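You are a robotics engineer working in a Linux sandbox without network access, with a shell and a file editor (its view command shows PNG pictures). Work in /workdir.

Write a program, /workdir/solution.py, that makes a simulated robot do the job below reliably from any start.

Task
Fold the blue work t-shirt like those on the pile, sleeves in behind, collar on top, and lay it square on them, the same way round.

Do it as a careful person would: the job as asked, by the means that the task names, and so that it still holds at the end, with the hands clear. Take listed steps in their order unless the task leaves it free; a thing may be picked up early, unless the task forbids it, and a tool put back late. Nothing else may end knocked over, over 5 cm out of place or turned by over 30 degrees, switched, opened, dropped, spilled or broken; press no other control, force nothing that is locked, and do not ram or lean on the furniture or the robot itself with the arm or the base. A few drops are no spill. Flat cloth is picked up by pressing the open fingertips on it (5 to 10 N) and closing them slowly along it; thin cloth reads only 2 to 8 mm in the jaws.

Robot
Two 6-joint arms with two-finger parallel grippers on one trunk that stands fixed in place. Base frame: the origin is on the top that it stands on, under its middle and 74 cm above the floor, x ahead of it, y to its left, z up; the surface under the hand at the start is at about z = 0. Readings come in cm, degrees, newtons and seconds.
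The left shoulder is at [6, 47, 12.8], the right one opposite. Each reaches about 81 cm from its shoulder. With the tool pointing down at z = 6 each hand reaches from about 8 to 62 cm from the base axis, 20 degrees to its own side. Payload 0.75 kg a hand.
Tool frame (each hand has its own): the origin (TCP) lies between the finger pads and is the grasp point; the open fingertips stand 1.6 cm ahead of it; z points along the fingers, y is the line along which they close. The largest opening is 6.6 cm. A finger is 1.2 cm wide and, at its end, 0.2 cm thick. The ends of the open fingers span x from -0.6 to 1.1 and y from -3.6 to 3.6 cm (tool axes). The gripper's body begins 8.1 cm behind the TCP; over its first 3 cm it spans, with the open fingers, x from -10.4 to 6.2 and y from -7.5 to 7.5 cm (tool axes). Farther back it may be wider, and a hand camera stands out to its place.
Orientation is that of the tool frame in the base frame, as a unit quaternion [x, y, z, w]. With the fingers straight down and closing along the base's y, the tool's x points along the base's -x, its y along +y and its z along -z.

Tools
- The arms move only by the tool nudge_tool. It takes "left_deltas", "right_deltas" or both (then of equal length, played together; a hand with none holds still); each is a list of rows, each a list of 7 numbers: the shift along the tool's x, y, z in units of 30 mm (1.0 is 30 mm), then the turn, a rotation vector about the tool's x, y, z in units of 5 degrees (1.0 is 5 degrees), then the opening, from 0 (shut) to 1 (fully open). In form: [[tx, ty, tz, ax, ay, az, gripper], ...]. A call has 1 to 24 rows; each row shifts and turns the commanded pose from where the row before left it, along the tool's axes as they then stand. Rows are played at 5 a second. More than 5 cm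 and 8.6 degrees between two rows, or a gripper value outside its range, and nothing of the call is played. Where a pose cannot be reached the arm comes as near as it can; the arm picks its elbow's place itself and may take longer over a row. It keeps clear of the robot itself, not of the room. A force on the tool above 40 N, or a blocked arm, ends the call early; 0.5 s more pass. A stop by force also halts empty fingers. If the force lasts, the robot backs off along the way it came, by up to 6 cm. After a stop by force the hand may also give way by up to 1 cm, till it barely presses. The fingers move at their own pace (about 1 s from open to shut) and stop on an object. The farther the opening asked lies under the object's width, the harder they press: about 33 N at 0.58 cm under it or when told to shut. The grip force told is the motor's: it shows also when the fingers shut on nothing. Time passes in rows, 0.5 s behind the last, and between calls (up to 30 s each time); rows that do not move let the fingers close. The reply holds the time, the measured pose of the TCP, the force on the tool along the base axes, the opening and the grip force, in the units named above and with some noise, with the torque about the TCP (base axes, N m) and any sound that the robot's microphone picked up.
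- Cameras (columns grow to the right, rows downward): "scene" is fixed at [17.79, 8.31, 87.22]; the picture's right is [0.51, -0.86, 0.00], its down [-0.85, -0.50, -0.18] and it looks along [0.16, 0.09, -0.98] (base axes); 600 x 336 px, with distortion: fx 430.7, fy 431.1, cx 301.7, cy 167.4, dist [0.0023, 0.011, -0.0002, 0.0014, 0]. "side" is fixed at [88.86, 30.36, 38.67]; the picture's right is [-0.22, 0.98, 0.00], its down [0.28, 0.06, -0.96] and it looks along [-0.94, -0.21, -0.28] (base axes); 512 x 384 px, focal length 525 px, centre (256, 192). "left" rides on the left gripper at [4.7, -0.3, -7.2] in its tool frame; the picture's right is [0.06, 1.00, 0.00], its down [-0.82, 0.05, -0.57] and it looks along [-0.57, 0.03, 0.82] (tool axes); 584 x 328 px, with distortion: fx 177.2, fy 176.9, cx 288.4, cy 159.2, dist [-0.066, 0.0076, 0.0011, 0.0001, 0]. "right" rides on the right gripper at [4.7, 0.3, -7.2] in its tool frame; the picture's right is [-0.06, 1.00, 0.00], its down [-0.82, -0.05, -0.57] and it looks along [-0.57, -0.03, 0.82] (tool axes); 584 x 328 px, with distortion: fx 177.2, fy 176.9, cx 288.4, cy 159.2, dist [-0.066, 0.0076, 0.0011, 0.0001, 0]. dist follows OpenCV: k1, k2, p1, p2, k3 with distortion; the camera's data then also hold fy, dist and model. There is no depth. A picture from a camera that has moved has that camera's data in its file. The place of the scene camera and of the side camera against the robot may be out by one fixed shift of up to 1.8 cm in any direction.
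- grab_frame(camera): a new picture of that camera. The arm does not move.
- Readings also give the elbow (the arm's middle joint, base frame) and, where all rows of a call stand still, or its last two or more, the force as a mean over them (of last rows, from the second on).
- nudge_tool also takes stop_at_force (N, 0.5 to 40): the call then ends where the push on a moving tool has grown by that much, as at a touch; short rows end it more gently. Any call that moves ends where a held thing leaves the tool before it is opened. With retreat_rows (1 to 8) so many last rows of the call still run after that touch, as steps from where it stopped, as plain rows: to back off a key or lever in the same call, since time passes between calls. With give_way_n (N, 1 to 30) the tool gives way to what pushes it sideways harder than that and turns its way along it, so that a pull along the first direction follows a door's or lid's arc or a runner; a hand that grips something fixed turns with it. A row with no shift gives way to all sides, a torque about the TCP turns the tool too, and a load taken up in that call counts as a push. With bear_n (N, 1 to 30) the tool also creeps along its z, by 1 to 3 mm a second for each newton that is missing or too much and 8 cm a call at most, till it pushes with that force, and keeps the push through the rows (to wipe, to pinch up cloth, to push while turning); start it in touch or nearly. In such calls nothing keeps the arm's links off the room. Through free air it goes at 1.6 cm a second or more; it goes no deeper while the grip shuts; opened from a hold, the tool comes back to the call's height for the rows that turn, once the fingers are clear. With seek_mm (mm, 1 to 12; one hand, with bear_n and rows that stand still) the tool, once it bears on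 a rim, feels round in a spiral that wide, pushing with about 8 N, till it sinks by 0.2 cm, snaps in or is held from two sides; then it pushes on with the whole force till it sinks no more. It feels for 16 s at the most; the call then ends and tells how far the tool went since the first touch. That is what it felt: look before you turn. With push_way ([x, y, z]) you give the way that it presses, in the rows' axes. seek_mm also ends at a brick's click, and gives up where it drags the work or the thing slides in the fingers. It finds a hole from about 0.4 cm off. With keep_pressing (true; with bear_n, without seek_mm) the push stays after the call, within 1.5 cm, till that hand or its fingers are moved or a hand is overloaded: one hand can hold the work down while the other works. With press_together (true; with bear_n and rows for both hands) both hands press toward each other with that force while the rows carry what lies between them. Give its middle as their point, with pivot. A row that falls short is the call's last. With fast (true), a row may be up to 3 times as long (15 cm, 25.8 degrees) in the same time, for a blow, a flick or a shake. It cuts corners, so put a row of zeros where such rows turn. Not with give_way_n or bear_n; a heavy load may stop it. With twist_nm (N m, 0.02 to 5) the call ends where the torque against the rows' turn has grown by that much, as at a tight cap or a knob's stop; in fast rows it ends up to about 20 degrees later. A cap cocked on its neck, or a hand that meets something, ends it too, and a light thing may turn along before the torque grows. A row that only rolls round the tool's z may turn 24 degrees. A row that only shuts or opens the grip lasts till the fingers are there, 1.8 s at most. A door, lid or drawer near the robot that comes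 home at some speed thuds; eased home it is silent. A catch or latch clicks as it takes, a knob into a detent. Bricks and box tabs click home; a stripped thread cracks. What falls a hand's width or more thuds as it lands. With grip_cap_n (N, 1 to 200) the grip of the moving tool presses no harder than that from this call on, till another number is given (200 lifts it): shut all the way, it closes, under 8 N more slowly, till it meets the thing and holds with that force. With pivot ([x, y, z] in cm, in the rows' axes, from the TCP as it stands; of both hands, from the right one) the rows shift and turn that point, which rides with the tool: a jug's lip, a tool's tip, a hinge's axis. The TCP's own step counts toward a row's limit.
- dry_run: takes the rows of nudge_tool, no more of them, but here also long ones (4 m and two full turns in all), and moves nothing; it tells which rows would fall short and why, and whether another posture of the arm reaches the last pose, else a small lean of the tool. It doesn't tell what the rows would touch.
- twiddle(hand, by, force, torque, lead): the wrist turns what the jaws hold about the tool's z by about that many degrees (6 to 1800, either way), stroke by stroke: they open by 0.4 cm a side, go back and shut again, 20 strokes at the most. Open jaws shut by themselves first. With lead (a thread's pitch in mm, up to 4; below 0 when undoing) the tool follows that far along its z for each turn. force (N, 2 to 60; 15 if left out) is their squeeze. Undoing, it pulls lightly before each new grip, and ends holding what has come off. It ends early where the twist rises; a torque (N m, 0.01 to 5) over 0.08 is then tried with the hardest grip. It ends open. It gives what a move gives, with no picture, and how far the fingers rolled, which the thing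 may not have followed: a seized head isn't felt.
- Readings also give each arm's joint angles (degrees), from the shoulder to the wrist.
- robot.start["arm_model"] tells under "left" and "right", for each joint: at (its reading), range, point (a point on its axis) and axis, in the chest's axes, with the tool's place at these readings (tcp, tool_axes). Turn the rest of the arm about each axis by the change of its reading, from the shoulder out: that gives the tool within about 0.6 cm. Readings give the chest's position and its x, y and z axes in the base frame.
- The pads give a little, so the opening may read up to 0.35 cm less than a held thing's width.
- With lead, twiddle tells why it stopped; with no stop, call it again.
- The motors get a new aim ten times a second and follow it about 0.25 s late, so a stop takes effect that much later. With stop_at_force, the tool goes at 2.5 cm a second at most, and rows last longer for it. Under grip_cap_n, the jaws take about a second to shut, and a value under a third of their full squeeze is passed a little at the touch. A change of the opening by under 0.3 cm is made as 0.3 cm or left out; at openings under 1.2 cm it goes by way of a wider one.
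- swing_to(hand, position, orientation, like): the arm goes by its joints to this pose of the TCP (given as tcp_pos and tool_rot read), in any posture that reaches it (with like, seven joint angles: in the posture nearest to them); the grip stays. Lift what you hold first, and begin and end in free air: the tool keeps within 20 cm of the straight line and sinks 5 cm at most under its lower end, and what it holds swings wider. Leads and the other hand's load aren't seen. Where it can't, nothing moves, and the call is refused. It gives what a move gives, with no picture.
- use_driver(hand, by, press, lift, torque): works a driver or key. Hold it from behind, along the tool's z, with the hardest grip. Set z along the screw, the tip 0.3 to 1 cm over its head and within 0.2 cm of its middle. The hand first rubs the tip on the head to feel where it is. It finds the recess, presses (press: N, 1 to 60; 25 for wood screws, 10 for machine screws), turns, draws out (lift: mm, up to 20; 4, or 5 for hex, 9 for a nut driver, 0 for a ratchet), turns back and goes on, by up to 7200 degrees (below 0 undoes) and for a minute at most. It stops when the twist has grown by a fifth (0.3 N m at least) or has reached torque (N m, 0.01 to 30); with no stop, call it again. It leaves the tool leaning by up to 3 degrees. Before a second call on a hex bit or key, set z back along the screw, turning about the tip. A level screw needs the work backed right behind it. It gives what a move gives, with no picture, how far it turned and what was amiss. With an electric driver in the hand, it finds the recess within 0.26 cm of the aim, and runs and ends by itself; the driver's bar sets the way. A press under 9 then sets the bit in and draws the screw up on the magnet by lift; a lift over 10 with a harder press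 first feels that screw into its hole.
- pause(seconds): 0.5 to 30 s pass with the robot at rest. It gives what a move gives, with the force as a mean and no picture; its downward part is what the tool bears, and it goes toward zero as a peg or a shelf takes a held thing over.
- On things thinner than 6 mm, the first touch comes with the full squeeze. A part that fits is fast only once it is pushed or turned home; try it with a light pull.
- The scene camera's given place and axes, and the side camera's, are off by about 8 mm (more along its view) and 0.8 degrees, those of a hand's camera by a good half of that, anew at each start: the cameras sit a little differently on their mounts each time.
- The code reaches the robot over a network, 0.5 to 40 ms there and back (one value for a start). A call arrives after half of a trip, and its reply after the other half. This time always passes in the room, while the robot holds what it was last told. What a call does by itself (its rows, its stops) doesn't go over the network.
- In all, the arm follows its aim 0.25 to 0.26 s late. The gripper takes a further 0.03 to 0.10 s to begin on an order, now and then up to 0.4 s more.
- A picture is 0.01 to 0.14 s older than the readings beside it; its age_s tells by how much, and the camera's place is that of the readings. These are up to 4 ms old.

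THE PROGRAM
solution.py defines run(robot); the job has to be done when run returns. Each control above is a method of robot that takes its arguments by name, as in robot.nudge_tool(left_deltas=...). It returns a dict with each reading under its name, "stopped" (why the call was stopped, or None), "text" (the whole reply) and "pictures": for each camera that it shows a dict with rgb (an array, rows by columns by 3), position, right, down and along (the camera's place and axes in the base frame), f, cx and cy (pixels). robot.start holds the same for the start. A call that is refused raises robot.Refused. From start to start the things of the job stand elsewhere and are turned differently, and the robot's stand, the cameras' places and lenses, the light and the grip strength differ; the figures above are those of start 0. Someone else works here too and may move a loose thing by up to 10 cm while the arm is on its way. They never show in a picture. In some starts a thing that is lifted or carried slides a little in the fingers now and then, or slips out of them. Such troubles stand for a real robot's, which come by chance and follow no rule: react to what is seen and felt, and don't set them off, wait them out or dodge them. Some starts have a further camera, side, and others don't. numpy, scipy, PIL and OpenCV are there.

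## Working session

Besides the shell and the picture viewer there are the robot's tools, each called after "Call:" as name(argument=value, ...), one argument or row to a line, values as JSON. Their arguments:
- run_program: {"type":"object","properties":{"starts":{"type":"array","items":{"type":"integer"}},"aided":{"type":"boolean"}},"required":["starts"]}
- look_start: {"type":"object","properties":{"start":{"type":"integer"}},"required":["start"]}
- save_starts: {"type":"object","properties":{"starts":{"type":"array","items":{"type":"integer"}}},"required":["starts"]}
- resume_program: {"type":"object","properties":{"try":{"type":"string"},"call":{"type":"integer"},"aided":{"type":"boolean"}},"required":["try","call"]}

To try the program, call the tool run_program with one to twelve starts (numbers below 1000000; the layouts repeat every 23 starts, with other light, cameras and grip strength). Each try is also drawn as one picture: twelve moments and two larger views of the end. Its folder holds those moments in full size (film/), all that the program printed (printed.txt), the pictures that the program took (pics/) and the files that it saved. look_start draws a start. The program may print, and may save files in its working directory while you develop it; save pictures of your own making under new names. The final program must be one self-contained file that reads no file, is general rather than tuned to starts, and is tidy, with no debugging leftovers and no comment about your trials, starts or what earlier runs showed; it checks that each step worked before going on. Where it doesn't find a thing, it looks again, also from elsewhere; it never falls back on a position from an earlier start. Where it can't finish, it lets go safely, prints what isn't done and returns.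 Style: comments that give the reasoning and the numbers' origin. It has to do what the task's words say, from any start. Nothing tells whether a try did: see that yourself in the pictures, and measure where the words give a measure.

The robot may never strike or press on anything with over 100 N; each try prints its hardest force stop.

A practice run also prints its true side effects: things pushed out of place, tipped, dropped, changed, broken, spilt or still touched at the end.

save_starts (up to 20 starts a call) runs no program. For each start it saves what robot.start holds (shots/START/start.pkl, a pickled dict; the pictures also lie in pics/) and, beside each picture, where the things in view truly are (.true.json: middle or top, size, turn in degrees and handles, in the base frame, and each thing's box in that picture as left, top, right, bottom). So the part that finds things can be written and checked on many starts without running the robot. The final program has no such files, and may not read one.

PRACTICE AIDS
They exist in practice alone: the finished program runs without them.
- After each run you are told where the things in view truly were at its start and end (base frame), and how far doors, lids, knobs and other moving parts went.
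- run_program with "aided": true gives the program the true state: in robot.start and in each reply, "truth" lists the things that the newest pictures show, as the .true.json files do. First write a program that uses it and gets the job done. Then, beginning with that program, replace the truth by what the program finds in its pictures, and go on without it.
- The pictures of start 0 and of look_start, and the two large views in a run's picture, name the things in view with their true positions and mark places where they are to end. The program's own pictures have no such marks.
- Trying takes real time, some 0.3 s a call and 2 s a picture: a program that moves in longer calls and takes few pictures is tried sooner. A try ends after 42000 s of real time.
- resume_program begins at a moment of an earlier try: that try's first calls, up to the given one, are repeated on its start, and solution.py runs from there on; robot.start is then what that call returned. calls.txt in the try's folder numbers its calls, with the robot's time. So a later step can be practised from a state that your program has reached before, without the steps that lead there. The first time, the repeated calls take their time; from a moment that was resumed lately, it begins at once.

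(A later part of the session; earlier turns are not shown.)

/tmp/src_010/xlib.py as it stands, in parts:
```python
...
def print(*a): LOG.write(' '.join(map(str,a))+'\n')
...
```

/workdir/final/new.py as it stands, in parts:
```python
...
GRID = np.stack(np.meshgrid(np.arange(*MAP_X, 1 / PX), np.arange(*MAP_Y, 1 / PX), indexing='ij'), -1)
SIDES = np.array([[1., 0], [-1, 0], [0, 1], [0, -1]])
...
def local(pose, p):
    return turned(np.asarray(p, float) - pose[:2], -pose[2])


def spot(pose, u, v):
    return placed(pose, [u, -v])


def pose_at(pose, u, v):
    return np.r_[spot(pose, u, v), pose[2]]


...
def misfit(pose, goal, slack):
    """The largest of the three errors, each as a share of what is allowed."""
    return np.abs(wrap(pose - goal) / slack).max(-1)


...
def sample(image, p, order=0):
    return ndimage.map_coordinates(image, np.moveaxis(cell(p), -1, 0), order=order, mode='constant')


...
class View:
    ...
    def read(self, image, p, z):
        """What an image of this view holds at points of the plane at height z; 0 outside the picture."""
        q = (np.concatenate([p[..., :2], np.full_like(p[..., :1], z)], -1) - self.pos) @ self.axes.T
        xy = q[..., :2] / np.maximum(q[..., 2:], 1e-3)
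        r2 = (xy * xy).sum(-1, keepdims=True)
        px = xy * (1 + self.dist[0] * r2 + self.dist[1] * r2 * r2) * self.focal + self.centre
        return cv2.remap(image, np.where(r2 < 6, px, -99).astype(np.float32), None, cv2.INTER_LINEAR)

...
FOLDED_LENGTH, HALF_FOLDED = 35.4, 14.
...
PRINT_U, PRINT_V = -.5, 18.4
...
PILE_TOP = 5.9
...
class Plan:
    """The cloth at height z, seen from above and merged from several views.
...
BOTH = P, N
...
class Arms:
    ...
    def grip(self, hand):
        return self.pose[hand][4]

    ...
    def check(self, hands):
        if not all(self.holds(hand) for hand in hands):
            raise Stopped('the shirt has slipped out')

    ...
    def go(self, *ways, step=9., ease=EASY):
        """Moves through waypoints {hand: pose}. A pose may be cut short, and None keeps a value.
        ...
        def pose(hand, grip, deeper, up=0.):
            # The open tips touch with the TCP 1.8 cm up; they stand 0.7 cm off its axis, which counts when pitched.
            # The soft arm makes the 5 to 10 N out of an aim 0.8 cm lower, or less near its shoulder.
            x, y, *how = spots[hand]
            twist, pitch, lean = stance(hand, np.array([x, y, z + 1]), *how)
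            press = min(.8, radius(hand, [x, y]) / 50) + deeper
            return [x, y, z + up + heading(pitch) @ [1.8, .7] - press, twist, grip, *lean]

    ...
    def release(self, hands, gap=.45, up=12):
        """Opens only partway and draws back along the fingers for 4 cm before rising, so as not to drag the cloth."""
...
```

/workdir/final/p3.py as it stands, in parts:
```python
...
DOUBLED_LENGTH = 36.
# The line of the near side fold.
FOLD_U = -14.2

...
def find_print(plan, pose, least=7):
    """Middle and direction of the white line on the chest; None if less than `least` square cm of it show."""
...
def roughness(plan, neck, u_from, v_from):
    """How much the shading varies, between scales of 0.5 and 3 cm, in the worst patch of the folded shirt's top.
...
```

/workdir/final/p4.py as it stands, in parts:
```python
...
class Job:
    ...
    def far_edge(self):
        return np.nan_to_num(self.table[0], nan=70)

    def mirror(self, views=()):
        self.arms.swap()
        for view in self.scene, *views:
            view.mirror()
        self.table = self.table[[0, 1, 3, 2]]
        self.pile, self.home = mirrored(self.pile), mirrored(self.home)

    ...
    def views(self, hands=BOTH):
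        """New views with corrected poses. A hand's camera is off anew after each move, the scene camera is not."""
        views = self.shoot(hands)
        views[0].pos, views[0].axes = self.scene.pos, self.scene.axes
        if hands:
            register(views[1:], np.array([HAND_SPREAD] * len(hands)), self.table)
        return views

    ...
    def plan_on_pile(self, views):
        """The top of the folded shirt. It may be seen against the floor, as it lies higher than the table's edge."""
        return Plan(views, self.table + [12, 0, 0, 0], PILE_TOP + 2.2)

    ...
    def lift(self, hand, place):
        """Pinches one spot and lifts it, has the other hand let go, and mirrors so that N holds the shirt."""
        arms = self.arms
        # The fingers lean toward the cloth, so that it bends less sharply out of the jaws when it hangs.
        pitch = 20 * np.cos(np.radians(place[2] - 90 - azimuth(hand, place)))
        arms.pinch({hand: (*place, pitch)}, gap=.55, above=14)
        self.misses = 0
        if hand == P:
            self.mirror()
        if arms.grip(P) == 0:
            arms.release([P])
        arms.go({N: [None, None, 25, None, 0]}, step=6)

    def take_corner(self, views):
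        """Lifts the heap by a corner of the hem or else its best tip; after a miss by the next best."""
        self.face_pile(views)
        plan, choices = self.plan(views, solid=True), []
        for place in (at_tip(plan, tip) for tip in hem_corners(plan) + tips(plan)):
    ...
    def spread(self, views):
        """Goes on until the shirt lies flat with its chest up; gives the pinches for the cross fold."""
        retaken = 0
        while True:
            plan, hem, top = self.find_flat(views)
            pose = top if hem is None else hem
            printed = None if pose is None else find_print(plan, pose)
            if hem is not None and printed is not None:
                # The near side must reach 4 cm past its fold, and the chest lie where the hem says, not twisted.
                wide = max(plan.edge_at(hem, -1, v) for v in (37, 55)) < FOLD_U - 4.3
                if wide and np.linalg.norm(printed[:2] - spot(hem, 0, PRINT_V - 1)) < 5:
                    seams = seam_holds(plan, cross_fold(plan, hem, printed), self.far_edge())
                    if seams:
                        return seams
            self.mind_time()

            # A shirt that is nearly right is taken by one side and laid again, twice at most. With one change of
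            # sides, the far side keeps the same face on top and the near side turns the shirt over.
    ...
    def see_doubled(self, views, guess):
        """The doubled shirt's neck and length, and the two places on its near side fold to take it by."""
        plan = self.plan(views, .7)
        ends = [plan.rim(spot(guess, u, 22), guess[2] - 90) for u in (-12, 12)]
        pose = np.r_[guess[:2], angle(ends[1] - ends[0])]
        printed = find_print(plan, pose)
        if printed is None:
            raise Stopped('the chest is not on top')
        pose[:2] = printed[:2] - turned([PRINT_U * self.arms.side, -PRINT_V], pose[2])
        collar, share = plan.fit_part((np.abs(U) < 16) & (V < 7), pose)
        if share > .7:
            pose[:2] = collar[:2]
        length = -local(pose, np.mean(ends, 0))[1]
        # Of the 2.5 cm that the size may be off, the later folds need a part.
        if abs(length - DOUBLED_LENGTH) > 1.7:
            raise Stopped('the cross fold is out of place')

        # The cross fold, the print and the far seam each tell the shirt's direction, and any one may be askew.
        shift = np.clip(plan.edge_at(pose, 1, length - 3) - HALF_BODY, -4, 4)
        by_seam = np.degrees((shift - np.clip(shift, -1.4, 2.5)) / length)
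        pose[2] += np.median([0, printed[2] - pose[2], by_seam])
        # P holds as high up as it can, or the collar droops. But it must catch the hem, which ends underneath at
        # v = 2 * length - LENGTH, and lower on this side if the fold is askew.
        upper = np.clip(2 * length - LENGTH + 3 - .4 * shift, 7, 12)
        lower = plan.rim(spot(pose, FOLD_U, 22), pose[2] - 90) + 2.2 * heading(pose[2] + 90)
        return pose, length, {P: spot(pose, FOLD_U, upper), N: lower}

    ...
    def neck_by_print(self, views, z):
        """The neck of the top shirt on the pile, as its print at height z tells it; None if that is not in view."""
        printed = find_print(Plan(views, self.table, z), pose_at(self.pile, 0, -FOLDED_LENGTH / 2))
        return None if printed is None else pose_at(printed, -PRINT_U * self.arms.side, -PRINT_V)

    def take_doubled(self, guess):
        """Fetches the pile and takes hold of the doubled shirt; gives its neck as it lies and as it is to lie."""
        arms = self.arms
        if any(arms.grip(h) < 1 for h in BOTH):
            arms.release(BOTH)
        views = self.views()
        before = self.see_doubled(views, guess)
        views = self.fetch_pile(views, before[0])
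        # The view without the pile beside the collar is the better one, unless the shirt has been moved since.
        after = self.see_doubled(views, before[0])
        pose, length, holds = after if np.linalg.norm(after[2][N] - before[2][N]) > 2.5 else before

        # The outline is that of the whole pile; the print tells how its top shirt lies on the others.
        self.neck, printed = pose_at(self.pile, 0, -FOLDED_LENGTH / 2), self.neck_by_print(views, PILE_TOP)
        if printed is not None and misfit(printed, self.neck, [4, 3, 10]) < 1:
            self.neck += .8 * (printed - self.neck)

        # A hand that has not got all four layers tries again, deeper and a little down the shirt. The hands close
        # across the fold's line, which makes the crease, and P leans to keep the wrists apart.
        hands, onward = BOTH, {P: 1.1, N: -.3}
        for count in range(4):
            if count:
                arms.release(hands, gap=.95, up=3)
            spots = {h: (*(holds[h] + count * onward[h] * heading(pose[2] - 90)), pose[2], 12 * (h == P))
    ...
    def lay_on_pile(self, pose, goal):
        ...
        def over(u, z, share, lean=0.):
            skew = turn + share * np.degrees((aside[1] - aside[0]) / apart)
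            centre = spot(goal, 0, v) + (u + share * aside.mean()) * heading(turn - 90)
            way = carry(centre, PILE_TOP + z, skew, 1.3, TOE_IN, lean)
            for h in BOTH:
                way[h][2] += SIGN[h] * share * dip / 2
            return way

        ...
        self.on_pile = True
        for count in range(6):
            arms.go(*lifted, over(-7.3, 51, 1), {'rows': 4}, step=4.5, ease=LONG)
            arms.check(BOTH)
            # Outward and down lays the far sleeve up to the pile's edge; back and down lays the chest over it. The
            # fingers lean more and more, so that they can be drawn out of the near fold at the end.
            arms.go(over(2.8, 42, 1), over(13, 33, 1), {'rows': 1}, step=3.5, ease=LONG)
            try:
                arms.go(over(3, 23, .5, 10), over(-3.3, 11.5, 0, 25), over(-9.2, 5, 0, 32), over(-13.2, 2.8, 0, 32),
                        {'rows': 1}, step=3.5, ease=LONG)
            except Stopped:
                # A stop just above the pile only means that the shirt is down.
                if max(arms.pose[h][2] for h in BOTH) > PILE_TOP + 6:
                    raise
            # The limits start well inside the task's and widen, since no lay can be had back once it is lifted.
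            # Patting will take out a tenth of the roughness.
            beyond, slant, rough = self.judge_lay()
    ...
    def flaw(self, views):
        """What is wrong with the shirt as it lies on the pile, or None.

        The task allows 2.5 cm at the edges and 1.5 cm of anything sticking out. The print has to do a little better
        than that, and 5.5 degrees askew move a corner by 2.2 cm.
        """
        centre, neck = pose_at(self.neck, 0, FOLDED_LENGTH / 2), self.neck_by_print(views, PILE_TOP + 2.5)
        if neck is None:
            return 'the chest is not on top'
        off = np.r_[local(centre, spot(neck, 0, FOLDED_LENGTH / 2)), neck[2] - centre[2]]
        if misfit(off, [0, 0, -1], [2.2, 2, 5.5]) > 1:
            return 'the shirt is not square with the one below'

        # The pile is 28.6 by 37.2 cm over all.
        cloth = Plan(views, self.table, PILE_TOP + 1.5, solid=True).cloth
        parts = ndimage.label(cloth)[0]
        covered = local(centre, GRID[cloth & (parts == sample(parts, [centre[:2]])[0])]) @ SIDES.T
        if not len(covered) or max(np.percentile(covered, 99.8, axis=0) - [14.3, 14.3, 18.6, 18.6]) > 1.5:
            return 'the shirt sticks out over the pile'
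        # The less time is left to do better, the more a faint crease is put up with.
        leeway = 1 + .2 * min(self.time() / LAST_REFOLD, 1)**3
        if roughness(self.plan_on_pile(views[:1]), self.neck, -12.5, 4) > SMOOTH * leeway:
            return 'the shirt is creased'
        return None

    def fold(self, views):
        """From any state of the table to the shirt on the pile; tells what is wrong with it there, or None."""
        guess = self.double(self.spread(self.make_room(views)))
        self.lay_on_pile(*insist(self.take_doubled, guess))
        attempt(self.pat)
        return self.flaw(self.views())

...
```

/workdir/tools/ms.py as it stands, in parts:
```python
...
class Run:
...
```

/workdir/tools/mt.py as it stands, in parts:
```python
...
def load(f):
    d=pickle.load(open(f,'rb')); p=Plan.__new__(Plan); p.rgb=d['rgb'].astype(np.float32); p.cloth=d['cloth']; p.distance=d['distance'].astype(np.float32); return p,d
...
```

```bash
cd /workdir; ls -ld --time-style=full-iso runs/* | tail -40 | awk '{print $6,$7,$9}'; for d in runs/035_*; do echo $d $(tail -1 $d/calls.txt | cut -c1-60) $(ls $d/pics | wc -l); done; ls runs/035_186* ; nproc
```

```text
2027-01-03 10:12:06.508074932 runs/029_start134
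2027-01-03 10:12:06.520074932 runs/029_start137
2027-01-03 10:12:06.512074932 runs/029_start153
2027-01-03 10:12:42.136076435 runs/030_start161
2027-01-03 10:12:42.160076436 runs/030_start166
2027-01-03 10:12:42.144076435 runs/030_start167
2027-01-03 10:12:42.152076435 runs/030_start171
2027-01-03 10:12:42.140076435 runs/030_start172
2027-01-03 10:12:42.152076435 runs/030_start173
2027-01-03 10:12:42.168076436 runs/030_start175
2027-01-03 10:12:42.152076435 runs/030_start177
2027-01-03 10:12:42.164076436 runs/030_start178
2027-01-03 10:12:42.172076436 runs/030_start179
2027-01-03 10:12:42.128076434 runs/030_start181
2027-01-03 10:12:42.156076435 runs/030_start182
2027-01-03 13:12:21.940531109 runs/031_start162
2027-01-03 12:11:14.596376426 runs/031_start163
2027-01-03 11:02:06.032201447 runs/031_start164
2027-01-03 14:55:39.296792503 runs/031_start165
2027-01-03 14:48:56.264775504 runs/031_start168
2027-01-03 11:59:24.332346469 runs/031_start169
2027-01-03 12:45:40.040463543 runs/031_start170
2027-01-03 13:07:54.108519812 runs/031_start174
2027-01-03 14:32:39.628734311 runs/031_start176
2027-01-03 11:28:03.156267124 runs/031_start180
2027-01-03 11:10:14.408222046 runs/031_start183
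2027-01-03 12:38:00.520444161 runs/031_start184
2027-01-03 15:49:59.236930002 runs/032_start168
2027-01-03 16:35:07.221044220 runs/033_start180
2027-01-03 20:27:23.085632011 runs/034_start168
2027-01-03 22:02:28.569872659 runs/035_start186
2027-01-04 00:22:10.746226205 runs/035_start188
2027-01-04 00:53:47.566306210 runs/035_start190
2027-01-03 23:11:19.406046891 runs/035_start191
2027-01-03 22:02:15.889872124 runs/035_start193
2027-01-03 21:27:14.517783492 runs/035_start195
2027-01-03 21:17:51.349759739 runs/035_start197
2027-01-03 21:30:49.361792554 runs/035_start199
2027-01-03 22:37:31.629961363 runs/035_start203
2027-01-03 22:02:06.673871736 runs/035_start204
runs/035_start186 249 487.7 s grab_frame 176
runs/035_start188 709 1528.2 s grab_frame 406
runs/035_start190 853 1683.2 s grab_frame 542
runs/035_start191 570 944.1 s grab_frame 402
runs/035_start193 243 464.0 s grab_frame 158
runs/035_start195 158 288.3 s grab_frame 118
runs/035_start197 125 248.1 s grab_frame 100
runs/035_start199 160 297.9 s grab_frame 116
runs/035_start203 377 734.3 s grab_frame 254
runs/035_start204 252 467.5 s grab_frame 166
2ls: cannot access 'runs/035_186*': No such file or directory
```

```bash
cd /workdir; sed -n 1,30p final/p1.py; grep -n "^class View" -A62 final/p1.py; grep -n "^class Plan" -A50 final/p1.py; grep -n "PRINT_U\|FOLDED_LENGTH =\|HALF_FOLDED =" final/p1.py; grep -n "^def sample" -A8 final/p1.py; grep -n "^def misfit" -A8 final/p1.py
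```

```text
"""Fold the blue t-shirt like those on the pile and lay it square on them.

Each step is checked in pictures or by the opening of the jaws, and begun again if it has not worked:

1. Measure the table and the pile. Push the pile aside if the open shirt needs its room.
2. Regrasp the heap until the shirt hangs by one side, and lay it out flat with its chest up.
3. Lift it by both side seams, so that its lower half falls behind, and lay it down doubled.
4. Push the pile to where both hands reach over it.
5. Lift the doubled shirt along the line of its near side fold, so that this sleeve falls behind. Lower it on the
   pile going out and back: the far sleeve lands first, and the chest comes to lie over both sleeves.
6. Pat it flat and inspect it. Fold it anew if it is not neat; else push the pile back to where it stood.

Lengths are in cm and angles in degrees. A pose on the table is (x, y, turn). On a shirt, u runs across from its
middle line and v down from the tips of its collar; the shirt's pose is that of u = v = 0, called its neck, and at
turn 0 the collar points to +y. "Near" and "far" are as seen from the robot.

The robot is symmetric, so every move is written for one side only. P is the hand at +y and N the one at -y, and
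the whole frame can be mirrored in y at any time, which swaps the two.
"""
import copy

import cv2
import numpy as np
from scipy import ndimage
from scipy.optimize import least_squares
from scipy.spatial import cKDTree
from scipy.spatial.transform import Rotation


class Stopped(Exception):
146:class View:
147-    """One picture, its pixels sorted by colour, and its camera's pose in the mirrored frame."""
148-
149-    def __init__(self, picture, side):
150-        flip = np.array([1., side, 1.])
151-        self.pos = np.array(picture['position'], float) * flip
152-        self.axes = np.array([picture[k] for k in ('right', 'down', 'along')], float) * flip
153-        self.focal = np.array([picture['f'], picture.get('fy', picture['f'])])
154-        self.centre = np.array([picture['cx'], picture['cy']])
155-        self.dist = np.array(picture.get('dist', np.zeros(5)), float)
156-
157-        # The table is the brightest thing in front of the robot. Taking it for white removes exposure and colour
158-        # cast. The 3 levels that are added keep the colour ratios of black pixels calm.
159-        rgb = cv2.GaussianBlur(np.asarray(picture['rgb'], np.float32), (0, 0), .7) + 3
160-        (x0, y0), (x1, y1) = cell([[5, -45], [48, 45]]).astype(int)
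161-        patch = self.read(rgb, GRID[x0:x1:4, y0:y1:4], 0).reshape(-1, 3)
162-        patch = patch[patch.min(1) > 0]
163-        light = patch.sum(1)
164-        self.rgb = rgb / np.median(patch[light >= .8 * np.percentile(light, 95)], 0)
165-
166-        # Ratios to red do not change in shade. The limits lie between the colours in the room: the floor is reddish,
167-        # the cloth blue, the painted rail a greener blue, the table bright and the robot dark without colour.
168-        smooth = cv2.GaussianBlur(self.rgb, (0, 0), .8)
169-        blue, green = np.log(smooth[..., 2] / smooth[..., 0]), np.log(smooth[..., 1] / smooth[..., 0])
170-        light = self.rgb.mean(2)
171-        self.label = np.full(light.shape, UNSEEN, np.uint8)
172-        self.label[(blue < -.17) & (light > .15)] = BEYOND
173-        self.label[blue > .22] = CLOTH
174-        self.label[(blue > .22) & (green > .5)] = BEYOND
175-        self.label[(light > .64) & (np.abs(blue) < .17)] = TABLE
176-        self.trace_table()
177-
178-    def trace_table(self):
179-        """Finds where the bare table ends, to a part of a pixel, and what lies next to it there."""
180-        soft = cv2.GaussianBlur((self.label == TABLE).astype(np.float32), (0, 0), 1.2)
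181-        gx, gy = (cv2.Sobel(soft, cv2.CV_32F, *order, scale=1 / 8) for order in ((1, 0), (0, 1)))
182-        inside = (soft > .5).astype(np.uint8)
183-        rim = inside > cv2.erode(inside, np.ones((3, 3), np.uint8))
184-        rim[:4], rim[-4:], rim[:, :4], rim[:, -4:] = 0, 0, 0, 0
185-        rows, columns = np.nonzero(rim & (np.hypot(gx, gy) > .15))
186-        if not len(rows):
187-            raise Stopped('a camera does not see the table')
188-        slope = np.c_[gx[rows, columns], gy[rows, columns]]
189-        out = -unit(slope)
190-        to_edge = (soft[rows, columns] - .5) / np.maximum(np.linalg.norm(slope, axis=1), .1)
191-        px = np.c_[columns, rows] + out * to_edge[:, None]
192-        self.rim, self.rim_along, self.rim_out = (self.rays(px + step) for step in (0, out[:, ::-1] * [1, -1], out))
193-        # 3.5 pixels out the colours are no longer mixed by the blur.
194-        self.next_to = ndimage.map_coordinates(self.label, (px + 3.5 * out).T[::-1], order=0, mode='nearest')
195-
196-    def mirror(self):
197-        self.pos, self.axes = self.pos * [1, -1, 1], self.axes * [1, -1, 1]
198-
199-    def read(self, image, p, z):
200-        """What an image of this view holds at points of the plane at height z; 0 outside the picture."""
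201-        q = (np.concatenate([p[..., :2], np.full_like(p[..., :1], z)], -1) - self.pos) @ self.axes.T
202-        xy = q[..., :2] / np.maximum(q[..., 2:], 1e-3)
203-        r2 = (xy * xy).sum(-1, keepdims=True)
204-        px = xy * (1 + self.dist[0] * r2 + self.dist[1] * r2 * r2) * self.focal + self.centre
205-        return cv2.remap(image, np.where(r2 < 6, px, -99).astype(np.float32), None, cv2.INTER_LINEAR)
206-
207-    def rays(self, px):
208-        matrix = np.array([[self.focal[0], 0, self.centre[0]], [0, self.focal[1], self.centre[1]], [0, 0, 1]])
330:class Plan:
331-    """The cloth at height z, seen from above and merged from several views.
332-
333-    A pile that is given is left out, with all that it hides. With solid, a place is cloth only if no view sees
334-    past it, which keeps raised or hanging cloth from smearing over the table.
335-    """
336-
337-    def __init__(self, views, table, z=.4, pile=None, solid=False):
338-        vote, weight, lowest = (np.zeros(GRID.shape[:2], np.float32) for _ in range(3))
339-        colour = np.zeros((*GRID.shape[:2], 3), np.float32)
340-        for view in views:
341-            # Cloth votes for, table and floor against; where the robot is in the way a view has no say.
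342-            says = view.read(cv2.GaussianBlur(np.float32([0, -1, 1, -1])[view.label], (0, 0), .7), GRID, z)
343-            eye, height = view.pos[:2], view.pos[2]
344-            if pile is not None:
345-                rim = placed(pile, PILE.corners * 1.1)
346-                hidden = np.r_[rim, eye + (rim - eye) * height / (height - PILE_TOP - 1)]
347-                says[filled(cv2.convexHull(hidden.astype(np.float32))[:, 0])] = 0
348-            # Pixels to the cm, cubed, so that the sharpest view of a place all but decides.
349-            sharp = (view.focal[0] * height / (((GRID - eye)**2).sum(-1) + height**2))**3
350-            vote, weight, lowest = vote + says * sharp, weight + np.abs(says) * sharp, np.minimum(lowest, says)
351-            colour += view.read(view.rgb, GRID, z) * (np.abs(says) * sharp)[..., None]
352-        self.rgb = colour / (weight + 1e-6).astype(np.float32)[..., None]
353-
354-        # Only the table in front counts, without the camera's mast at the origin: there are blue things beyond.
355-        far, _, left, right = edges_of(table) - .7
356-        x, y = GRID[..., 0], GRID[..., 1]
357-        self.known = (x < min(far, 70)) & (x > 1.5) & (y < left) & (y > -right) & (np.hypot(x, y) > 5) & (weight > .3)
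358-        cloth = self.known & (vote > 0)
359-        if solid:
360-            cloth &= lowest > -.5
361-        # The print leaves holes, and specks under 15 square cm or far smaller than the largest piece are no shirt.
362-        square = np.ones((3, 3), np.uint8)
363-        cloth = ndimage.binary_fill_holes(cv2.morphologyEx(cloth.astype(np.uint8), cv2.MORPH_OPEN, square))
364-        parts = ndimage.label(cloth)[0]
365-        sizes = np.bincount(parts.ravel(), minlength=2)[1:] / PX**2
366-        self.cloth = np.isin(parts, 1 + np.flatnonzero(sizes > max(15, .15 * sizes.max())))
367-        self.known |= self.cloth
368-        self.area = self.cloth.sum() / PX**2
369-        self.evidence = np.where(self.cloth, 1., np.where(self.known, -1., 0.)).astype(np.float32)
370-
371-        # What is hidden is taken to be like the nearest place in view, so that an arm's edge is no edge of the cloth.
372-        nearest = ndimage.distance_transform_edt(~self.known, return_distances=False, return_indices=True)
373-        self.distance = signed_distance(self.cloth[tuple(nearest)]).clip(-99, 99)
374-        self.slope = np.gradient(blurred(self.distance, .5), 1 / PX)
375-        self.trusted = cv2.erode(self.known.astype(np.uint8), square)
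376-
377-    def covers(self, p, margin):
378-        return sample(self.distance, [p])[0] < -margin
379-
380-    def search(self, points, normals, turns, anchor=None, inner=None):
310:FOLDED_LENGTH, HALF_FOLDED = 35.4, 14.
315:PRINT_U, PRINT_V = -.5, 18.4
99:def sample(image, p, order=0):
100-    return ndimage.map_coordinates(image, np.moveaxis(cell(p), -1, 0), order=order, mode='constant')
101-
102-
103-def blurred(image, scale):
104-    return cv2.GaussianBlur(image.astype(np.float32), (0, 0), scale * PX)
105-
106-
107-def filled(polygon):
90:def misfit(pose, goal, slack):
91-    """The largest of the three errors, each as a share of what is allowed."""
92-    return np.abs(wrap(pose - goal) / slack).max(-1)
93-
94-
95-def cell(p):
96-    return (np.asarray(p, float)[..., :2] - [MAP_X[0], MAP_Y[0]]) * PX
97-
98-
```

```bash
cd /workdir; for d in runs/035_*; do echo "== $d"; head -8 $d/printed.txt | cut -c1-120; done
```

```text
== runs/035_start186
Beginning again after 197 s: the shirt is creased
== runs/035_start188
Beginning again after 279 s: stopped in row 19 (left hand): the held thing left the tool; the commanded pose is now the 
Beginning again after 746 s: the shirt sticks out over the pile
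Beginning again after 1081 s: the shirt sticks out over the pile
Beginning again after 1200 s: the pinch is empty
Beginning again after 1250 s: the pinch is empty
Beginning again after 1324 s: stopped in row 1 (left hand): the held thing left the tool; the commanded pose is now the 
The shirt is not folded neatly on the pile: the shirt is not square with the one below
== runs/035_start190
Beginning again after 176 s: the shirt is creased
Beginning again after 426 s: the shirt is not square with the one below
Beginning again after 874 s: the shirt is creased
Beginning again after 1249 s: the shirt is creased
The shirt is not folded neatly on the pile: the shirt is creased
A push on the pile broke off: stopped in row 5 (left hand): the force on the tool passed its limit at 65 N (the readings
A push on the pile broke off: stopped in row 6 (left hand): the force on the tool passed its limit at 63 N (the readings
== runs/035_start191
Beginning again after 198 s: the cross fold is out of place
Beginning again after 728 s: the shirt is not square with the one below
Beginning again after 858 s: stopped in row 3 (right hand): the held thing left the tool; the commanded pose is now the 
Beginning again after 864 s: no corner of the shirt is in reach
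Beginning again after 867 s: no corner of the shirt is in reach
Beginning again after 870 s: no corner of the shirt is in reach
Beginning again after 873 s: no corner of the shirt is in reach
Beginning again after 876 s: no corner of the shirt is in reach
== runs/035_start193
Beginning again after 137 s: the cross fold is out of place
== runs/035_start195
== runs/035_start197
== runs/035_start199
== runs/035_start203
Beginning again after 292 s: the shirt is not square with the one below
Beginning again after 398 s: stopped in row 4 (right hand): the held thing left the tool; the commanded pose is now the 
== runs/035_start204
A push on the pile broke off: stopped in row 5 (left hand): the force on the tool passed its limit at 40 N (the readings
```

```bash
cd /workdir; cat tools/ma.py; echo ------; ls -t tools | head -6; cat tools/hd.py | head -60; ls keep | sed 's/_start.*//' | sort | uniq -c
```

```text
"""ma.py RUN START...: every inspected fold: the inspection's numbers, and panels of doubled shirt, lays and result"""
from ms import *
run=sys.argv[1]
for st in sys.argv[2:]:
    R=Run(run,st); G=R.G; s=int(np.sign(R.home[1])); full=lambda k:G[k]['c'] in('slr','srl')
    n=0
    for k in range(2,len(G)-1):
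        if not(full(k) and G[k+1]['c']=='s'): continue
        j=k+1
        while j<len(G) and G[j]['c']=='s': j+=1
        if j==len(G) or not full(j): continue
        def V(k):
            v=R.views(k)
            if s<0:
                for x in v: x.mirror()
            return v
        J=Job.__new__(Job); J.table=R.table[[0,1,3,2]] if s<0 else R.table; J.arms=type('A',(),{'side':s})
        A=V(k); J.pile=find_pile(A,J.table,np.array([37,26,0.]))
        if J.pile is None or misfit(J.pile,np.array([37,27,0]),[7,9,22])>1: continue
        pr=J.neck_by_print(A,PILE_TOP); J.neck=pose_at(J.pile,0,-17.7); d=pr-J.neck; J.neck+=.8*d
        c=pose_at(J.neck,0,17.7); ims=[]; tag=f'{st}{"abcdef"[n]}'; n+=1
        try:
            pose,length,holds=J.see_doubled(A,np.array([41.6,-.2,-22.8])); dd=f'len {length:.1f} turn {pose[2]:.0f} upper {-local(pose,holds[P])[1]:.1f}'
        except Stopped as e: dd=str(e); pose=None
        print(tag,'pics',G[k]['n'],G[j]['n'],'pile',J.pile.round(1),'print-outline',d.round(1),dd)
        for i in range(k+1,j):
            v=V(i); J.views=lambda h:v; b,sl,ro=J.judge_lay(); print('     lay',b.round(1),round(sl,1),round(ro,3)); ims.append(panel(v[0],c,8.2,f'{tag} lay{i-k}'))
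        B=V(j); neck=J.neck_by_print(B,8.4)
        off=np.r_[local(c,spot(neck,0,17.7)),neck[2]-c[2]] if neck is not None else np.full(3,np.nan)
        cloth=Plan(B,J.table,7.4,solid=True).cloth; parts=ndimage.label(cloth)[0]
        cov=np.percentile(local(c,GRID[cloth&(parts==sample(parts,[c[:2]])[0])])@SIDES.T,99.8,axis=0)-[14.3,14.3,18.6,18.6]
        ro=roughness(J.plan_on_pile(B[:1]),J.neck,-12.5,4)
        print('   => off',off.round(1),'out',cov.round(1),'rough',round(ro,3),flush=True)
        cv2.imwrite(f'/workdir/out/f{run}_{tag}.png',panel(B[0],c,8.2,f'{tag} {off.round(1)} {ro:.3f}'))
        cv2.imwrite(f'/workdir/out/l{run}_{tag}.png',np.hstack(ims))
        pickle.dump(dict(k=k,j=j,pile=J.pile,neck=J.neck,pose=pose,s=s),open(f'/workdir/out/d{run}_{tag}.pkl','wb'))
------
mw.py
mv.py
mu.py
mt.py
mkds.py
exp_tail.py
import sys,pickle,numpy as np,re,glob
sys.path.insert(0,'/workdir/src')
from sight import local,wrap
for d in sorted(sum((glob.glob(f'/workdir/keep/{r}_start*') for r in sys.argv[1:]),[])):
    L=pickle.load(open(d+'/looks.pkl','rb')); log=open(d+'/log.txt').read()
    for m in re.finditer(r"# (\d+) ready \{'pose': (\[.*?\])",log):
        k=int(m[1]); pose=np.array(eval(m[2])); pre=log[:m.start()]; post=log[m.end():]
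        db=re.findall(r"# (\d+) doubled .*'length': ([\d.]+), 'shift': ([-\d.]+)",pre)[-2]
        holds=re.findall(r'# hold ([\d.]+) ([\d.]+) \[[-\d.]+, ([-\d.]+)\]',post[:post.index('# lay') if '# lay' in post else 3000])
        l=L[int(db[0])]; te=l['truth'].get('tee')
        if not te: continue
        oc=np.array([local(pose,np.array(q[:2])*[1,l['side']]) for q in te['own_corners']])*[1,-1]
        oc=oc[np.argsort(np.abs(oc[:,0]))[:2]]; oc=oc[np.argsort(oc[:,0])]
        hem=np.interp(-14.2,oc[:,0],oc[:,1])
        print(d[14:].replace('start',''),'L',db[1],'sh',db[2],'hem',np.round(oc,1).tolist(),'at P',round(hem,1),'holds',holds)
     12 023
     12 024
     12 025
      1 026
      1 027
     12 028
     12 029
     12 030
     12 031
     10 035
```

```bash
cd /workdir; cat > /tmp/e.py <<'EOF'
def sub(path, old, new):
    s = open(path).read()
    assert s.count(old) == 1, (path, old, s.count(old))
    open(path, 'w').write(s.replace(old, new))
p3, p4 = 'final/p3.py', 'final/p4.py'
sub(p3, "# The line of the near side fold.\nFOLD_U = -14.2", "# The line of the near side fold: half the folded width, and 0.5 cm that the fold's bend takes up.\nFOLD_U = -14.5")
sub(p4, "< FOLD_U - 4.3", "< FOLD_U - 4")
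sub(p4, "over(-9.2, 5, 0, 32), over(-13.2, 2.8, 0, 32)", "over(-9, 5, 0, 32), over(-12.8, 2.8, 0, 32)")
sub(p4, """        if arms.grip(P) == 0:
            arms.release([P])
        arms.go({N: [None, None, 25, None, 0]}, step=6)
""", """        if arms.grip(P) == 0:
            # The old hold is given up only once the new one bears, and so far in that a slip ends on the table.
            inward = max(0, arms.pose[N][0] - self.far_edge() + 24)
            arms.go({h: [None, None, 14, None, 0] for h in BOTH}, {h: [arms.pose[h][0] - inward] for h in BOTH}, step=6)
            arms.check([N])
            arms.release([P], up=4)
        arms.go({N: [None, None, 25, None, 0]}, step=6)
""")
sub(p4, '''        """The neck of the top shirt on the pile, as its print at height z tells it; None if that is not in view."""
        printed = find_print(Plan(views, self.table, z), pose_at(self.pile, 0, -FOLDED_LENGTH / 2))
        return None if printed is None else pose_at(printed, -PRINT_U * self.arms.side, -PRINT_V)
''', '''        """The neck of the top shirt on the pile, as its print at height z tells it; None if that is not in view.

        Parts of the print from two cameras do not line up. So if the scene camera has not all of it, the hands'
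        cameras alone tell its place. They look too flatly at the soft cloth to tell its direction.
        """
        plan = Plan(views[:1], self.table, z)
        whole = sample(plan.cloth, [spot(self.neck, u, PRINT_V + v) for u in (-10, 10) for v in (-2, 2)]).all()
        printed = find_print(plan if whole else Plan(views[1:], self.table, z), self.neck)
        if printed is None:
            return None
        return pose_at(np.r_[printed[:2], (printed if whole else self.neck)[2]], -PRINT_U * self.arms.side, -PRINT_V)
''')
sub(p4, """        self.neck, printed = pose_at(self.pile, 0, -FOLDED_LENGTH / 2), self.neck_by_print(views, PILE_TOP)
""", """        self.neck = pose_at(self.pile, 0, -FOLDED_LENGTH / 2)
        printed = self.neck_by_print(views, PILE_TOP)
""")
sub(p4, """        if share > .7:
            pose[:2] = collar[:2]
""", """        # The collar places the neck better than the print does, unless a weak fit has caught on to another edge.
        if share > .85 or (share > .7 and np.linalg.norm(collar[:2] - pose[:2]) < 3):
            pose[:2] = collar[:2]
""")
EOF
python /tmp/e.py && sh tools/mk.sh && cat tools/mk.sh && head -20 tools/ms.py
cat > tools/mb.py <<'EOF'
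"""mb.py RUN: flaw() of the new program on each inspected fold"""
from ms import *
import glob,os
run=sys.argv[1]
cache={}
for f in sorted(glob.glob(f'/workdir/out/d{run}_*.pkl')):
    tag=os.path.basename(f)[5:-4]; st=tag[:-1]; D=pickle.load(open(f,'rb'))
    if sys.argv[2:] and st not in sys.argv[2:]: continue
    if st not in cache: cache={st:Run(run,st)}
    R=cache[st]; s=D['s']
    def V(k):
        v=R.views(k)
        if s<0:
            for x in v: x.mirror()
        return v
    J=Job.__new__(Job); J.table=R.table[[0,1,3,2]] if s<0 else R.table; J.arms=type('A',(),{'side':s,'reply':{'time':0}}); J.pile=D['pile']
    A,B=V(D['k']),V(D['j'])
    J.neck=pose_at(J.pile,0,-17.7); pr=J.neck_by_print(A,PILE_TOP); d=pr-J.neck if pr is not None else np.zeros(3); J.neck+=.8*d
    c=pose_at(J.neck,0,17.7); neck=J.neck_by_print(B,PILE_TOP+2.5)
    off=np.r_[local(c,spot(neck,0,17.7)),neck[2]-c[2]] if neck is not None else np.full(3,np.nan)
    try: L=round(J.see_doubled(A,np.array([41.6,-.2,-22.8]))[1],1)
    except Stopped as e: L=str(e)
    print(tag,'d',d.round(1),'vs old',(J.neck-D['neck']).round(1),'off',off.round(1),'L',L,'rough',round(1e3*roughness(J.plan_on_pile(B[:1]),J.neck,-12.5,4)),J.flaw(B),flush=True)
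EOF
cd tools; (python mb.py 035 > /tmp/mb35.txt 2>&1 &) ; python mb.py 031 > /tmp/mb31.txt 2>&1; sleep 5; cat /tmp/mb35.txt /tmp/mb31.txt
```

```text
cd /workdir/final && cat p1.py p2.py p3.py p4.py > new.py && awk 'length>120{print FILENAME": "FNR": "length}' new.py
"""ms.py RUN START...: bare pile, packet after the lay and packet at the end, from above; packet's extents in the top slab's axes"""
import sys,glob,json,os,cv2,pickle,numpy as np
sys.path.insert(0,'/workdir/bak'); from solution_030 import *
def pic(f):
    d=json.load(open(f[:-4]+'.json')); d['rgb']=cv2.imread(f)[:,:,::-1]; return d
def groups(d):
    G=[]
    for f in sorted(glob.glob(d+'/pics/*.png'),key=lambda f:int(os.path.basename(f).split('_')[0])):
        n,c=os.path.basename(f)[:-4].split('_'); n=int(n)
        if n==0: continue
        if c=='scene' or not G or n!=G[-1]['n']+1: G.append({'f':[],'c':''})
        G[-1]['f'].append(f); G[-1]['c']+=c[0]; G[-1]['n']=n
    return G
class Run:
    def __init__(s,run,st):
        s.G=G=groups(f'/workdir/keep/{run}_start{st}')
        V=[View(pic(f),1) for f in G[1]['f']+G[0]['f']]
        s.table=register(V,np.array([SCENE_SPREAD]+[HAND_SPREAD]*4)); s.sc=V[0]; s.home=find_pile(V,s.table)
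        lone=[i for i,g in enumerate(G) if g['c']=='s']; s.after=lone[-1]+1; k=lone[-1]
        while G[k]['c'] not in('slr','srl'): k-=1
Traceback (most recent call last):
  File "/workdir/tools/mb.py", line 23, in <module>
    print(tag,'d',d.round(1),'vs old',(J.neck-D['neck']).round(1),'off',off.round(1),'L',L,'rough',round(1e3*roughness(J.plan_on_pile(B[:1]),J.neck,-12.5,4)),J.flaw(B),flush=True)
                                                                                                                                                              ~~~~~~^^^
  File "/workdir/bak/solution_030.py", line 1590, in flaw
    leeway = 1 + .17 * min(self.folded, 3)
                           ^^^^^^^^^^^
AttributeError: 'Job' object has no attribute 'folded'. Did you mean: 'fold'?
Traceback (most recent call last):
  File "/workdir/tools/mb.py", line 23, in <module>
    print(tag,'d',d.round(1),'vs old',(J.neck-D['neck']).round(1),'off',off.round(1),'L',L,'rough',round(1e3*roughness(J.plan_on_pile(B[:1]),J.neck,-12.5,4)),J.flaw(B),flush=True)
                                                                                                                                                              ~~~~~~^^^
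  File "/workdir/bak/solution_030.py", line 1590, in flaw
    leeway = 1 + .17 * min(self.folded, 3)
                           ^^^^^^^^^^^
AttributeError: 'Job' object has no attribute 'folded'. Did you mean: 'fold'?
```

```bash
cd /workdir/tools; sed -i "s#sys.path.insert(0,'/workdir/bak'); from solution_030 import \*#sys.path.insert(0,'/workdir/final'); from new import *#" ms.py; sed -i 's/        pr=J.neck_by_print(A,PILE_TOP); J.neck=pose_at(J.pile,0,-17.7); d=/        J.neck=pose_at(J.pile,0,-17.7); pr=J.neck_by_print(A,PILE_TOP); d=/' ma.py; (python mb.py 035 > /tmp/mb35.txt 2>&1 &) ; python mb.py 031 > /tmp/mb31.txt 2>&1; sleep 5; cat /tmp/mb35.txt /tmp/mb31.txt
```

```text
186a d [-0.4 -0.6  2.8] vs old [ 0.1 -0.4 -0.2] off [-0.9  0.8 -0.8] L 37.2 rough 65 the shirt is creased
186b d [ 0.1 -0.5  1. ] vs old [ 0.1 -0.4 -0.1] off [-0.6  1.5 -1.4] L 36.5 rough 38 None
188a d [-0.3  1.   0. ] vs old [ 0.8  0.3 -2.4] off [-0.9 -0.5  0. ] L 36.6 rough 60 the shirt sticks out over the pile
188b d [-0.1  0.9  0. ] vs old [ 0.5  0.5 -2.2] off [-1.4 -1.2  0. ] L 36.0 rough 86 the shirt sticks out over the pile
188c d [-0.1  0.8  0. ] vs old [ 0.4  0.2 -1.6] off [-1.   0.2  0. ] L 35.0 rough 58 the shirt sticks out over the pile
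190a d [ 0.3 -0.3 -0.9] vs old [ 0.  -0.2 -0.1] off [-1.5  1.8 -2.8] L 37.4 rough 71 the shirt is creased
190b d [ 0.9 -0.3 -0.9] vs old [-0.  -0.1  0.1] off [-3.3  1.2 -6.6] L 35.9 rough 60 the shirt is not square with the one below
190c d [ 0.4 -0.3 -0.2] vs old [ 0.  -0.1 -0. ] off [-1.6  1.7 -3.2] L 37.0 rough 68 the shirt is creased
190d d [ 0.4 -0.4  0.2] vs old [ 0.1 -0.2 -0.5] off [-1.9  0.7 -2.8] L 35.1 rough 152 the shirt is creased
190e d [ 1.8  0.2 -4. ] vs old [ 0.2 -0.3 -0.5] off [-0.2  1.  -2.2] L 35.7 rough 100 the shirt is creased
191a d [ 0.4  0.1 -1.1] vs old [ 0.1 -0.1 -1.2] off [-4.1  2.5 -5.2] L 36.5 rough 118 the shirt is not square with the one below
193a d [0.2 0.5 0. ] vs old [-1.2  0.5  4.2] off [-0.2  0.9  0. ] L 34.8 rough 51 None
195a d [ 0.3 -0.6 -0.6] vs old [-0.  -0.2  0.1] off [ 0.1  0.9 -3. ] L 35.3 rough 41 None
197a d [ 0.3 -0.5 -1.3] vs old [ 0.  -0.2 -0. ] off [ 1.8  1.  -1. ] L 36.2 rough 30 None
199a d [ 0.3  0.2 -1.6] vs old [ 0.1 -0.2 -0.1] off [-0.1  1.  -2.1] L 35.9 rough 29 None
203a d [0.1 0.  0.9] vs old [-0.1 -0.2  0.1] off [-2.3 -0.1 -2.9] L 37.5 rough 80 the shirt is not square with the one below
203b d [ 0.3 -0.4  0.6] vs old [-0.1 -0.3  0.3] off [0.5 1.3 1. ] L 37.3 rough 59 None
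204a d [ 0.2 -0.2 -0.8] vs old [ 0.1 -0.2 -0.1] off [0.3 1.4 0.7] L 36.7 rough 57 None
162a d [-0.  -0.5 -0.2] vs old [-0.  -0.2  0.1] off [ 2.  -0.2 -3.9] L 34.8 rough 51 None
162b d [-0.  -0.8 -0.2] vs old [ 0.1 -0.3 -0. ] off [ 1.6  0.7 -1.4] L 34.9 rough 53 None
163a d [-0.2 -0.2  0.5] vs old [-0.  -0.2 -0. ] off [ 1.7 -1.1 -3.2] L 35.9 rough 53 None
163b d [ 0.4 -0.4  0.2] vs old [ 0.  -0.2  0.2] off [ 0.3 -0.4 -7.1] L 36.1 rough 52 the shirt is not square with the one below
164a d [-0.4 -0.4  1.7] vs old [-0.  -0.2 -0.3] off [0.8 0.4 2.5] L 35.3 rough 37 None
165a d [-0.4 -0.3  0.9] vs old [ 0.  -0.1 -0.1] off [-3.3  1.9 -2.9] L 35.3 rough 111 the shirt is not square with the one below
165b d [-0.2 -0.8  0.1] vs old [ 0.1 -0.1 -0. ] off [-2.1  1.2 -2. ] L 35.1 rough 62 the shirt is creased
165c d [ 0.2 -1.1 -0.6] vs old [ 0.1 -0.1 -0.1] off [-1.   0.8 -2.6] L 34.7 rough 35 the shirt sticks out over the pile
168a d [ 0.8  0.1 -3.9] vs old [-0.   0.   0.3] off [-2.3  0.6 -1.2] L 35.8 rough 71 the shirt is not square with the one below
168b d [ 0.6  0.5 -1.2] vs old [-0.   0.   0.4] off [-0.2  0.3 -3. ] L 35.3 rough 75 the shirt is creased
169a d [ 0.1 -0.3 -0.5] vs old [ 0.  -0.1  0.1] off [ 0.8 -0.  -4.4] L 34.9 rough 45 None
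170a d [ 0.1 -0.3 -1.1] vs old [ 0.  -0.2 -0.1] off [-2.   0.9  0.9] L 37.4 rough 51 None
170b d [ 0.1 -0.3 -0.9] vs old [-0.1 -0.2  0.1] off [ 0.2  0.7 -3.8] L 35.8 rough 73 the shirt is creased
174a d [ 0.6 -0.1 -1.9] vs old [ 0.  -0.2 -0.1] off [ 2.5  0.6 -0. ] L 36.0 rough 56 the shirt is not square with the one below
174b d [ 0.3 -0.4 -2. ] vs old [-0.1 -0.1  0.3] off [-1.1  0.6 -6.3] L 36.0 rough 64 the shirt is creased
176a d [ 0.3 -0.4 -1. ] vs old [-0.  -0.1  0.2] off [ 2.3 -1.5  0.9] L 35.9 rough 55 the shirt is not square with the one below
176b d [ 0.5 -0.6 -0.8] vs old [-0.  -0.2  0.1] off [ 3.1 -0.8 -2.6] L 35.6 rough 67 the shirt is not square with the one below
176c d [ 0.4 -0.7 -0.9] vs old [ 0.1 -0.2 -0.3] off [-0.4  1.1 -1.6] L 35.4 rough 87 the shirt is creased
180a d [-0.2 -0.2  0.6] vs old [ 0.  -0.4  0.2] off [-0.4  0.4 -1.9] L 34.7 rough 56 None
183a d [ 0.4 -0.3 -1.3] vs old [ 0.1 -0.2 -0.2] off [-0.1  0.7 -2.9] L 35.9 rough 41 None
184a d [ 0.1 -0.2  0.5] vs old [ 0.  -0.1 -0.1] off [ 0.4 -0.7 -0.9] L 35.0 rough 42 None
```

```bash
cd /workdir; cat > /tmp/e2.py <<'EOF'
exec(open('/tmp/e.py').read().split("sub(p3,")[0])
sub(p4, """        # The outline is that of the whole pile; the print tells how its top shirt lies on the others.
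        self.neck = pose_at(self.pile, 0, -FOLDED_LENGTH / 2)
        printed = self.neck_by_print(views, PILE_TOP)
""", """        # The outline is that of the whole pile. The print, seen from above, tells how its top shirt lies on the others.
        self.neck = pose_at(self.pile, 0, -FOLDED_LENGTH / 2)
        printed = self.neck_by_print(views[:1], PILE_TOP)
""")
sub(p4, "misfit(off, [0, 0, -1], [2.2, 2, 5.5])", "misfit(off, [0, .6, -1], [2.2, 2, 5.5])")
sub(p4, """The print has to do a little better
        than that, and 5.5 degrees askew move a corner by 2.2 cm.""", """The print has to keep a little
        closer than that to where it was aimed, and 5.5 degrees askew move a corner by 2.2 cm.""")
EOF
python /tmp/e2.py; sh tools/mk.sh; cd tools; python - <<'EOF'
s=open('mb.py').read()
s=s.replace("pr=J.neck_by_print(A,PILE_TOP)","pr=J.neck_by_print(A[:1],PILE_TOP)")
s=s.replace("    try: L=","""    cloth=Plan(B,J.table,7.4,solid=True).cloth; parts=ndimage.label(cloth)[0]
    cov=np.percentile(local(c,GRID[cloth&(parts==sample(parts,[c[:2]])[0])])@SIDES.T,99.8,axis=0)-[14.3,14.3,18.6,18.6]
    try: L=""").replace("'vs old',(J.neck-D['neck']).round(1)","'out',cov.round(1)")
open('mb.py','w').write(s)
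s=open('ma.py').read()
s=s.replace("pr=J.neck_by_print(A,PILE_TOP); d=pr-J.neck","pr=J.neck_by_print(A[:1],PILE_TOP); d=pr-J.neck if pr is not None else np.zeros(3)")
open('ma.py','w').write(s)
EOF
(python mb.py 035 > /tmp/mb35.txt 2>&1 &) ; python mb.py 031 > /tmp/mb31.txt 2>&1; sleep 5; cat /tmp/mb35.txt /tmp/mb31.txt | sed 's/the shirt //'
```

```text
186a d [-0.4 -0.6  2.8] out [-0.5 -0.  -3.  -0.9] off [-0.9  0.8 -0.8] L 37.2 rough 65 is creased
186b d [ 0.1 -0.5  1. ] out [-0.4  0.  -2.8 -1.3] off [-0.6  1.5 -1.4] L 36.5 rough 38 None
188a d [0. 0. 0.] out [-1.3  1.9  0.2 -0.9] off [-1.1  0.3  0. ] L 36.6 rough 60 sticks out over the pile
188b d [0. 0. 0.] out [-1.   2.6  1.6 -1.8] off [-1.4 -0.4  0. ] L 36.0 rough 86 sticks out over the pile
188c d [0. 0. 0.] out [ 0.8  1.5  0.6 -1.3] off [-1.   0.9  0. ] L 35.0 rough 58 sticks out over the pile
190a d [ 0.3 -0.3 -0.9] out [-0.7  0.5 -2.9 -2. ] off [-1.5  1.8 -2.8] L 37.4 rough 71 is creased
190b d [ 0.9 -0.3 -0.9] out [ 0.3  1.5 -3.  -2.5] off [-3.3  1.2 -6.6] L 35.9 rough 60 is not square with the one below
190c d [ 0.4 -0.3 -0.2] out [ 1.1  0.6 -3.6 -1.8] off [-1.6  1.7 -3.2] L 37.0 rough 68 is creased
190d d [ 0.4 -0.4  0.2] out [-0.3  0.3 -2.8 -2.9] off [-1.9  0.7 -2.8] L 35.1 rough 152 is creased
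190e d [ 1.8  0.2 -4. ] out [ 0.5  0.3 -3.  -2. ] off [-0.2  1.  -2.2] L 35.7 rough 100 is creased
191a d [ 0.4  0.1 -1.1] out [-1.8  0.5 -2.1  1.8] off [-4.1  2.5 -5.2] L 36.5 rough 118 is not square with the one below
193a d [0. 0. 0.] out [-0.3  0.3 -3.2 -0.6] off [-0.   1.3  0. ] L 34.8 rough 51 None
195a d [ 0.3 -0.6 -0.6] out [-0.5  0.6 -2.  -1.5] off [ 0.1  0.9 -3. ] L 35.3 rough 41 None
197a d [ 0.3 -0.5 -1.3] out [-0.3 -0.2 -5.1 -1. ] off [ 1.8  1.  -1. ] L 36.2 rough 30 None
199a d [ 0.3  0.2 -1.6] out [ 0.3  0.4 -2.8 -0.2] off [-0.1  1.  -2.1] L 35.9 rough 29 None
203a d [0.1 0.  0.9] out [-0.3 -0.1 -3.9  0.3] off [-2.3 -0.1 -2.9] L 37.5 rough 80 is not square with the one below
203b d [ 0.3 -0.4  0.6] out [-0.6 -0.3 -2.1 -0.7] off [0.5 1.3 1. ] L 37.3 rough 59 None
204a d [ 0.2 -0.2 -0.8] out [-0.2 -0.2 -4.4 -1.3] off [0.3 1.4 0.7] L 36.7 rough 57 None
162a d [-0.  -0.5 -0.2] out [-0.  -0.9 -3.7 -0.8] off [ 2.  -0.2 -3.9] L 34.8 rough 51 None
162b d [-0.  -0.8 -0.2] out [ 0.2 -0.3 -3.6 -0.9] off [ 1.6  0.7 -1.4] L 34.9 rough 53 None
163a d [-0.2 -0.2  0.5] out [ 0.  -0.  -4.8  1.3] off [ 1.7 -1.1 -3.2] L 35.9 rough 53 None
163b d [ 0.4 -0.4  0.2] out [ 0.4 -0.6 -6.4  0.4] off [ 0.3 -0.4 -7.1] L 36.1 rough 52 is not square with the one below
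164a d [-0.4 -0.4  1.7] out [ 0.5 -0.6 -5.  -0.9] off [0.8 0.4 2.5] L 35.3 rough 37 None
165a d [-0.4 -0.3  0.9] out [-0.4  1.8 -1.9 -0.7] off [-3.3  1.9 -2.9] L 35.3 rough 111 is not square with the one below
165b d [-0.2 -0.8  0.1] out [-0.3  1.5 -2.3 -1.1] off [-2.1  1.2 -2. ] L 35.1 rough 62 is creased
165c d [ 0.2 -1.1 -0.6] out [-0.2  1.5 -2.9 -1.4] off [-1.   0.8 -2.6] L 34.7 rough 35 sticks out over the pile
168a d [ 0.8  0.1 -3.9] out [-0.5  1.3 -3.6 -1.6] off [-2.3  0.6 -1.2] L 35.8 rough 71 is not square with the one below
168b d [ 0.6  0.5 -1.2] out [-0.   0.7 -2.8 -2.4] off [-0.2  0.3 -3. ] L 35.3 rough 75 is creased
169a d [ 0.1 -0.3 -0.5] out [ 0.5 -0.3 -1.4 -1.1] off [ 0.8 -0.  -4.4] L 34.9 rough 45 None
170a d [ 0.1 -0.3 -1.1] out [ 0.5  0.4 -2.7 -0.9] off [-2.   0.9  0.9] L 37.4 rough 51 None
170b d [ 0.1 -0.3 -0.9] out [-0.3 -0.2 -2.5 -1.4] off [ 0.2  0.7 -3.8] L 35.8 rough 73 is creased
174a d [ 0.6 -0.1 -1.9] out [ 0.7 -0.8 -2.1 -1.9] off [ 2.5  0.6 -0. ] L 36.0 rough 56 is not square with the one below
174b d [ 0.3 -0.4 -2. ] out [ 0.1 -0.9 -1.3 -0.9] off [-1.1  0.6 -6.3] L 36.0 rough 64 is creased
176a d [ 0.3 -0.4 -1. ] out [ 0.2 -0.1 -2.6  0.2] off [ 2.3 -1.5  0.9] L 35.9 rough 55 is not square with the one below
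176b d [ 0.5 -0.6 -0.8] out [ 0.4 -0.7 -4.1 -0.1] off [ 3.1 -0.8 -2.6] L 35.6 rough 67 is not square with the one below
176c d [ 0.4 -0.7 -0.9] out [ 0.3 -0.1 -2.8 -1.1] off [-0.4  1.1 -1.6] L 35.4 rough 87 is creased
180a d [-0.2 -0.2  0.6] out [ 0.   0.7 -8.8  0.2] off [-0.4  0.4 -1.9] L 34.7 rough 56 None
183a d [ 0.4 -0.3 -1.3] out [-0.3  1.1 -0.9 -1.6] off [-0.1  0.7 -2.9] L 35.9 rough 41 None
184a d [ 0.1 -0.2  0.5] out [-1.   0.8 -4.9 -1.9] off [ 0.4 -0.7 -0.9] L 35.0 rough 42 None
```

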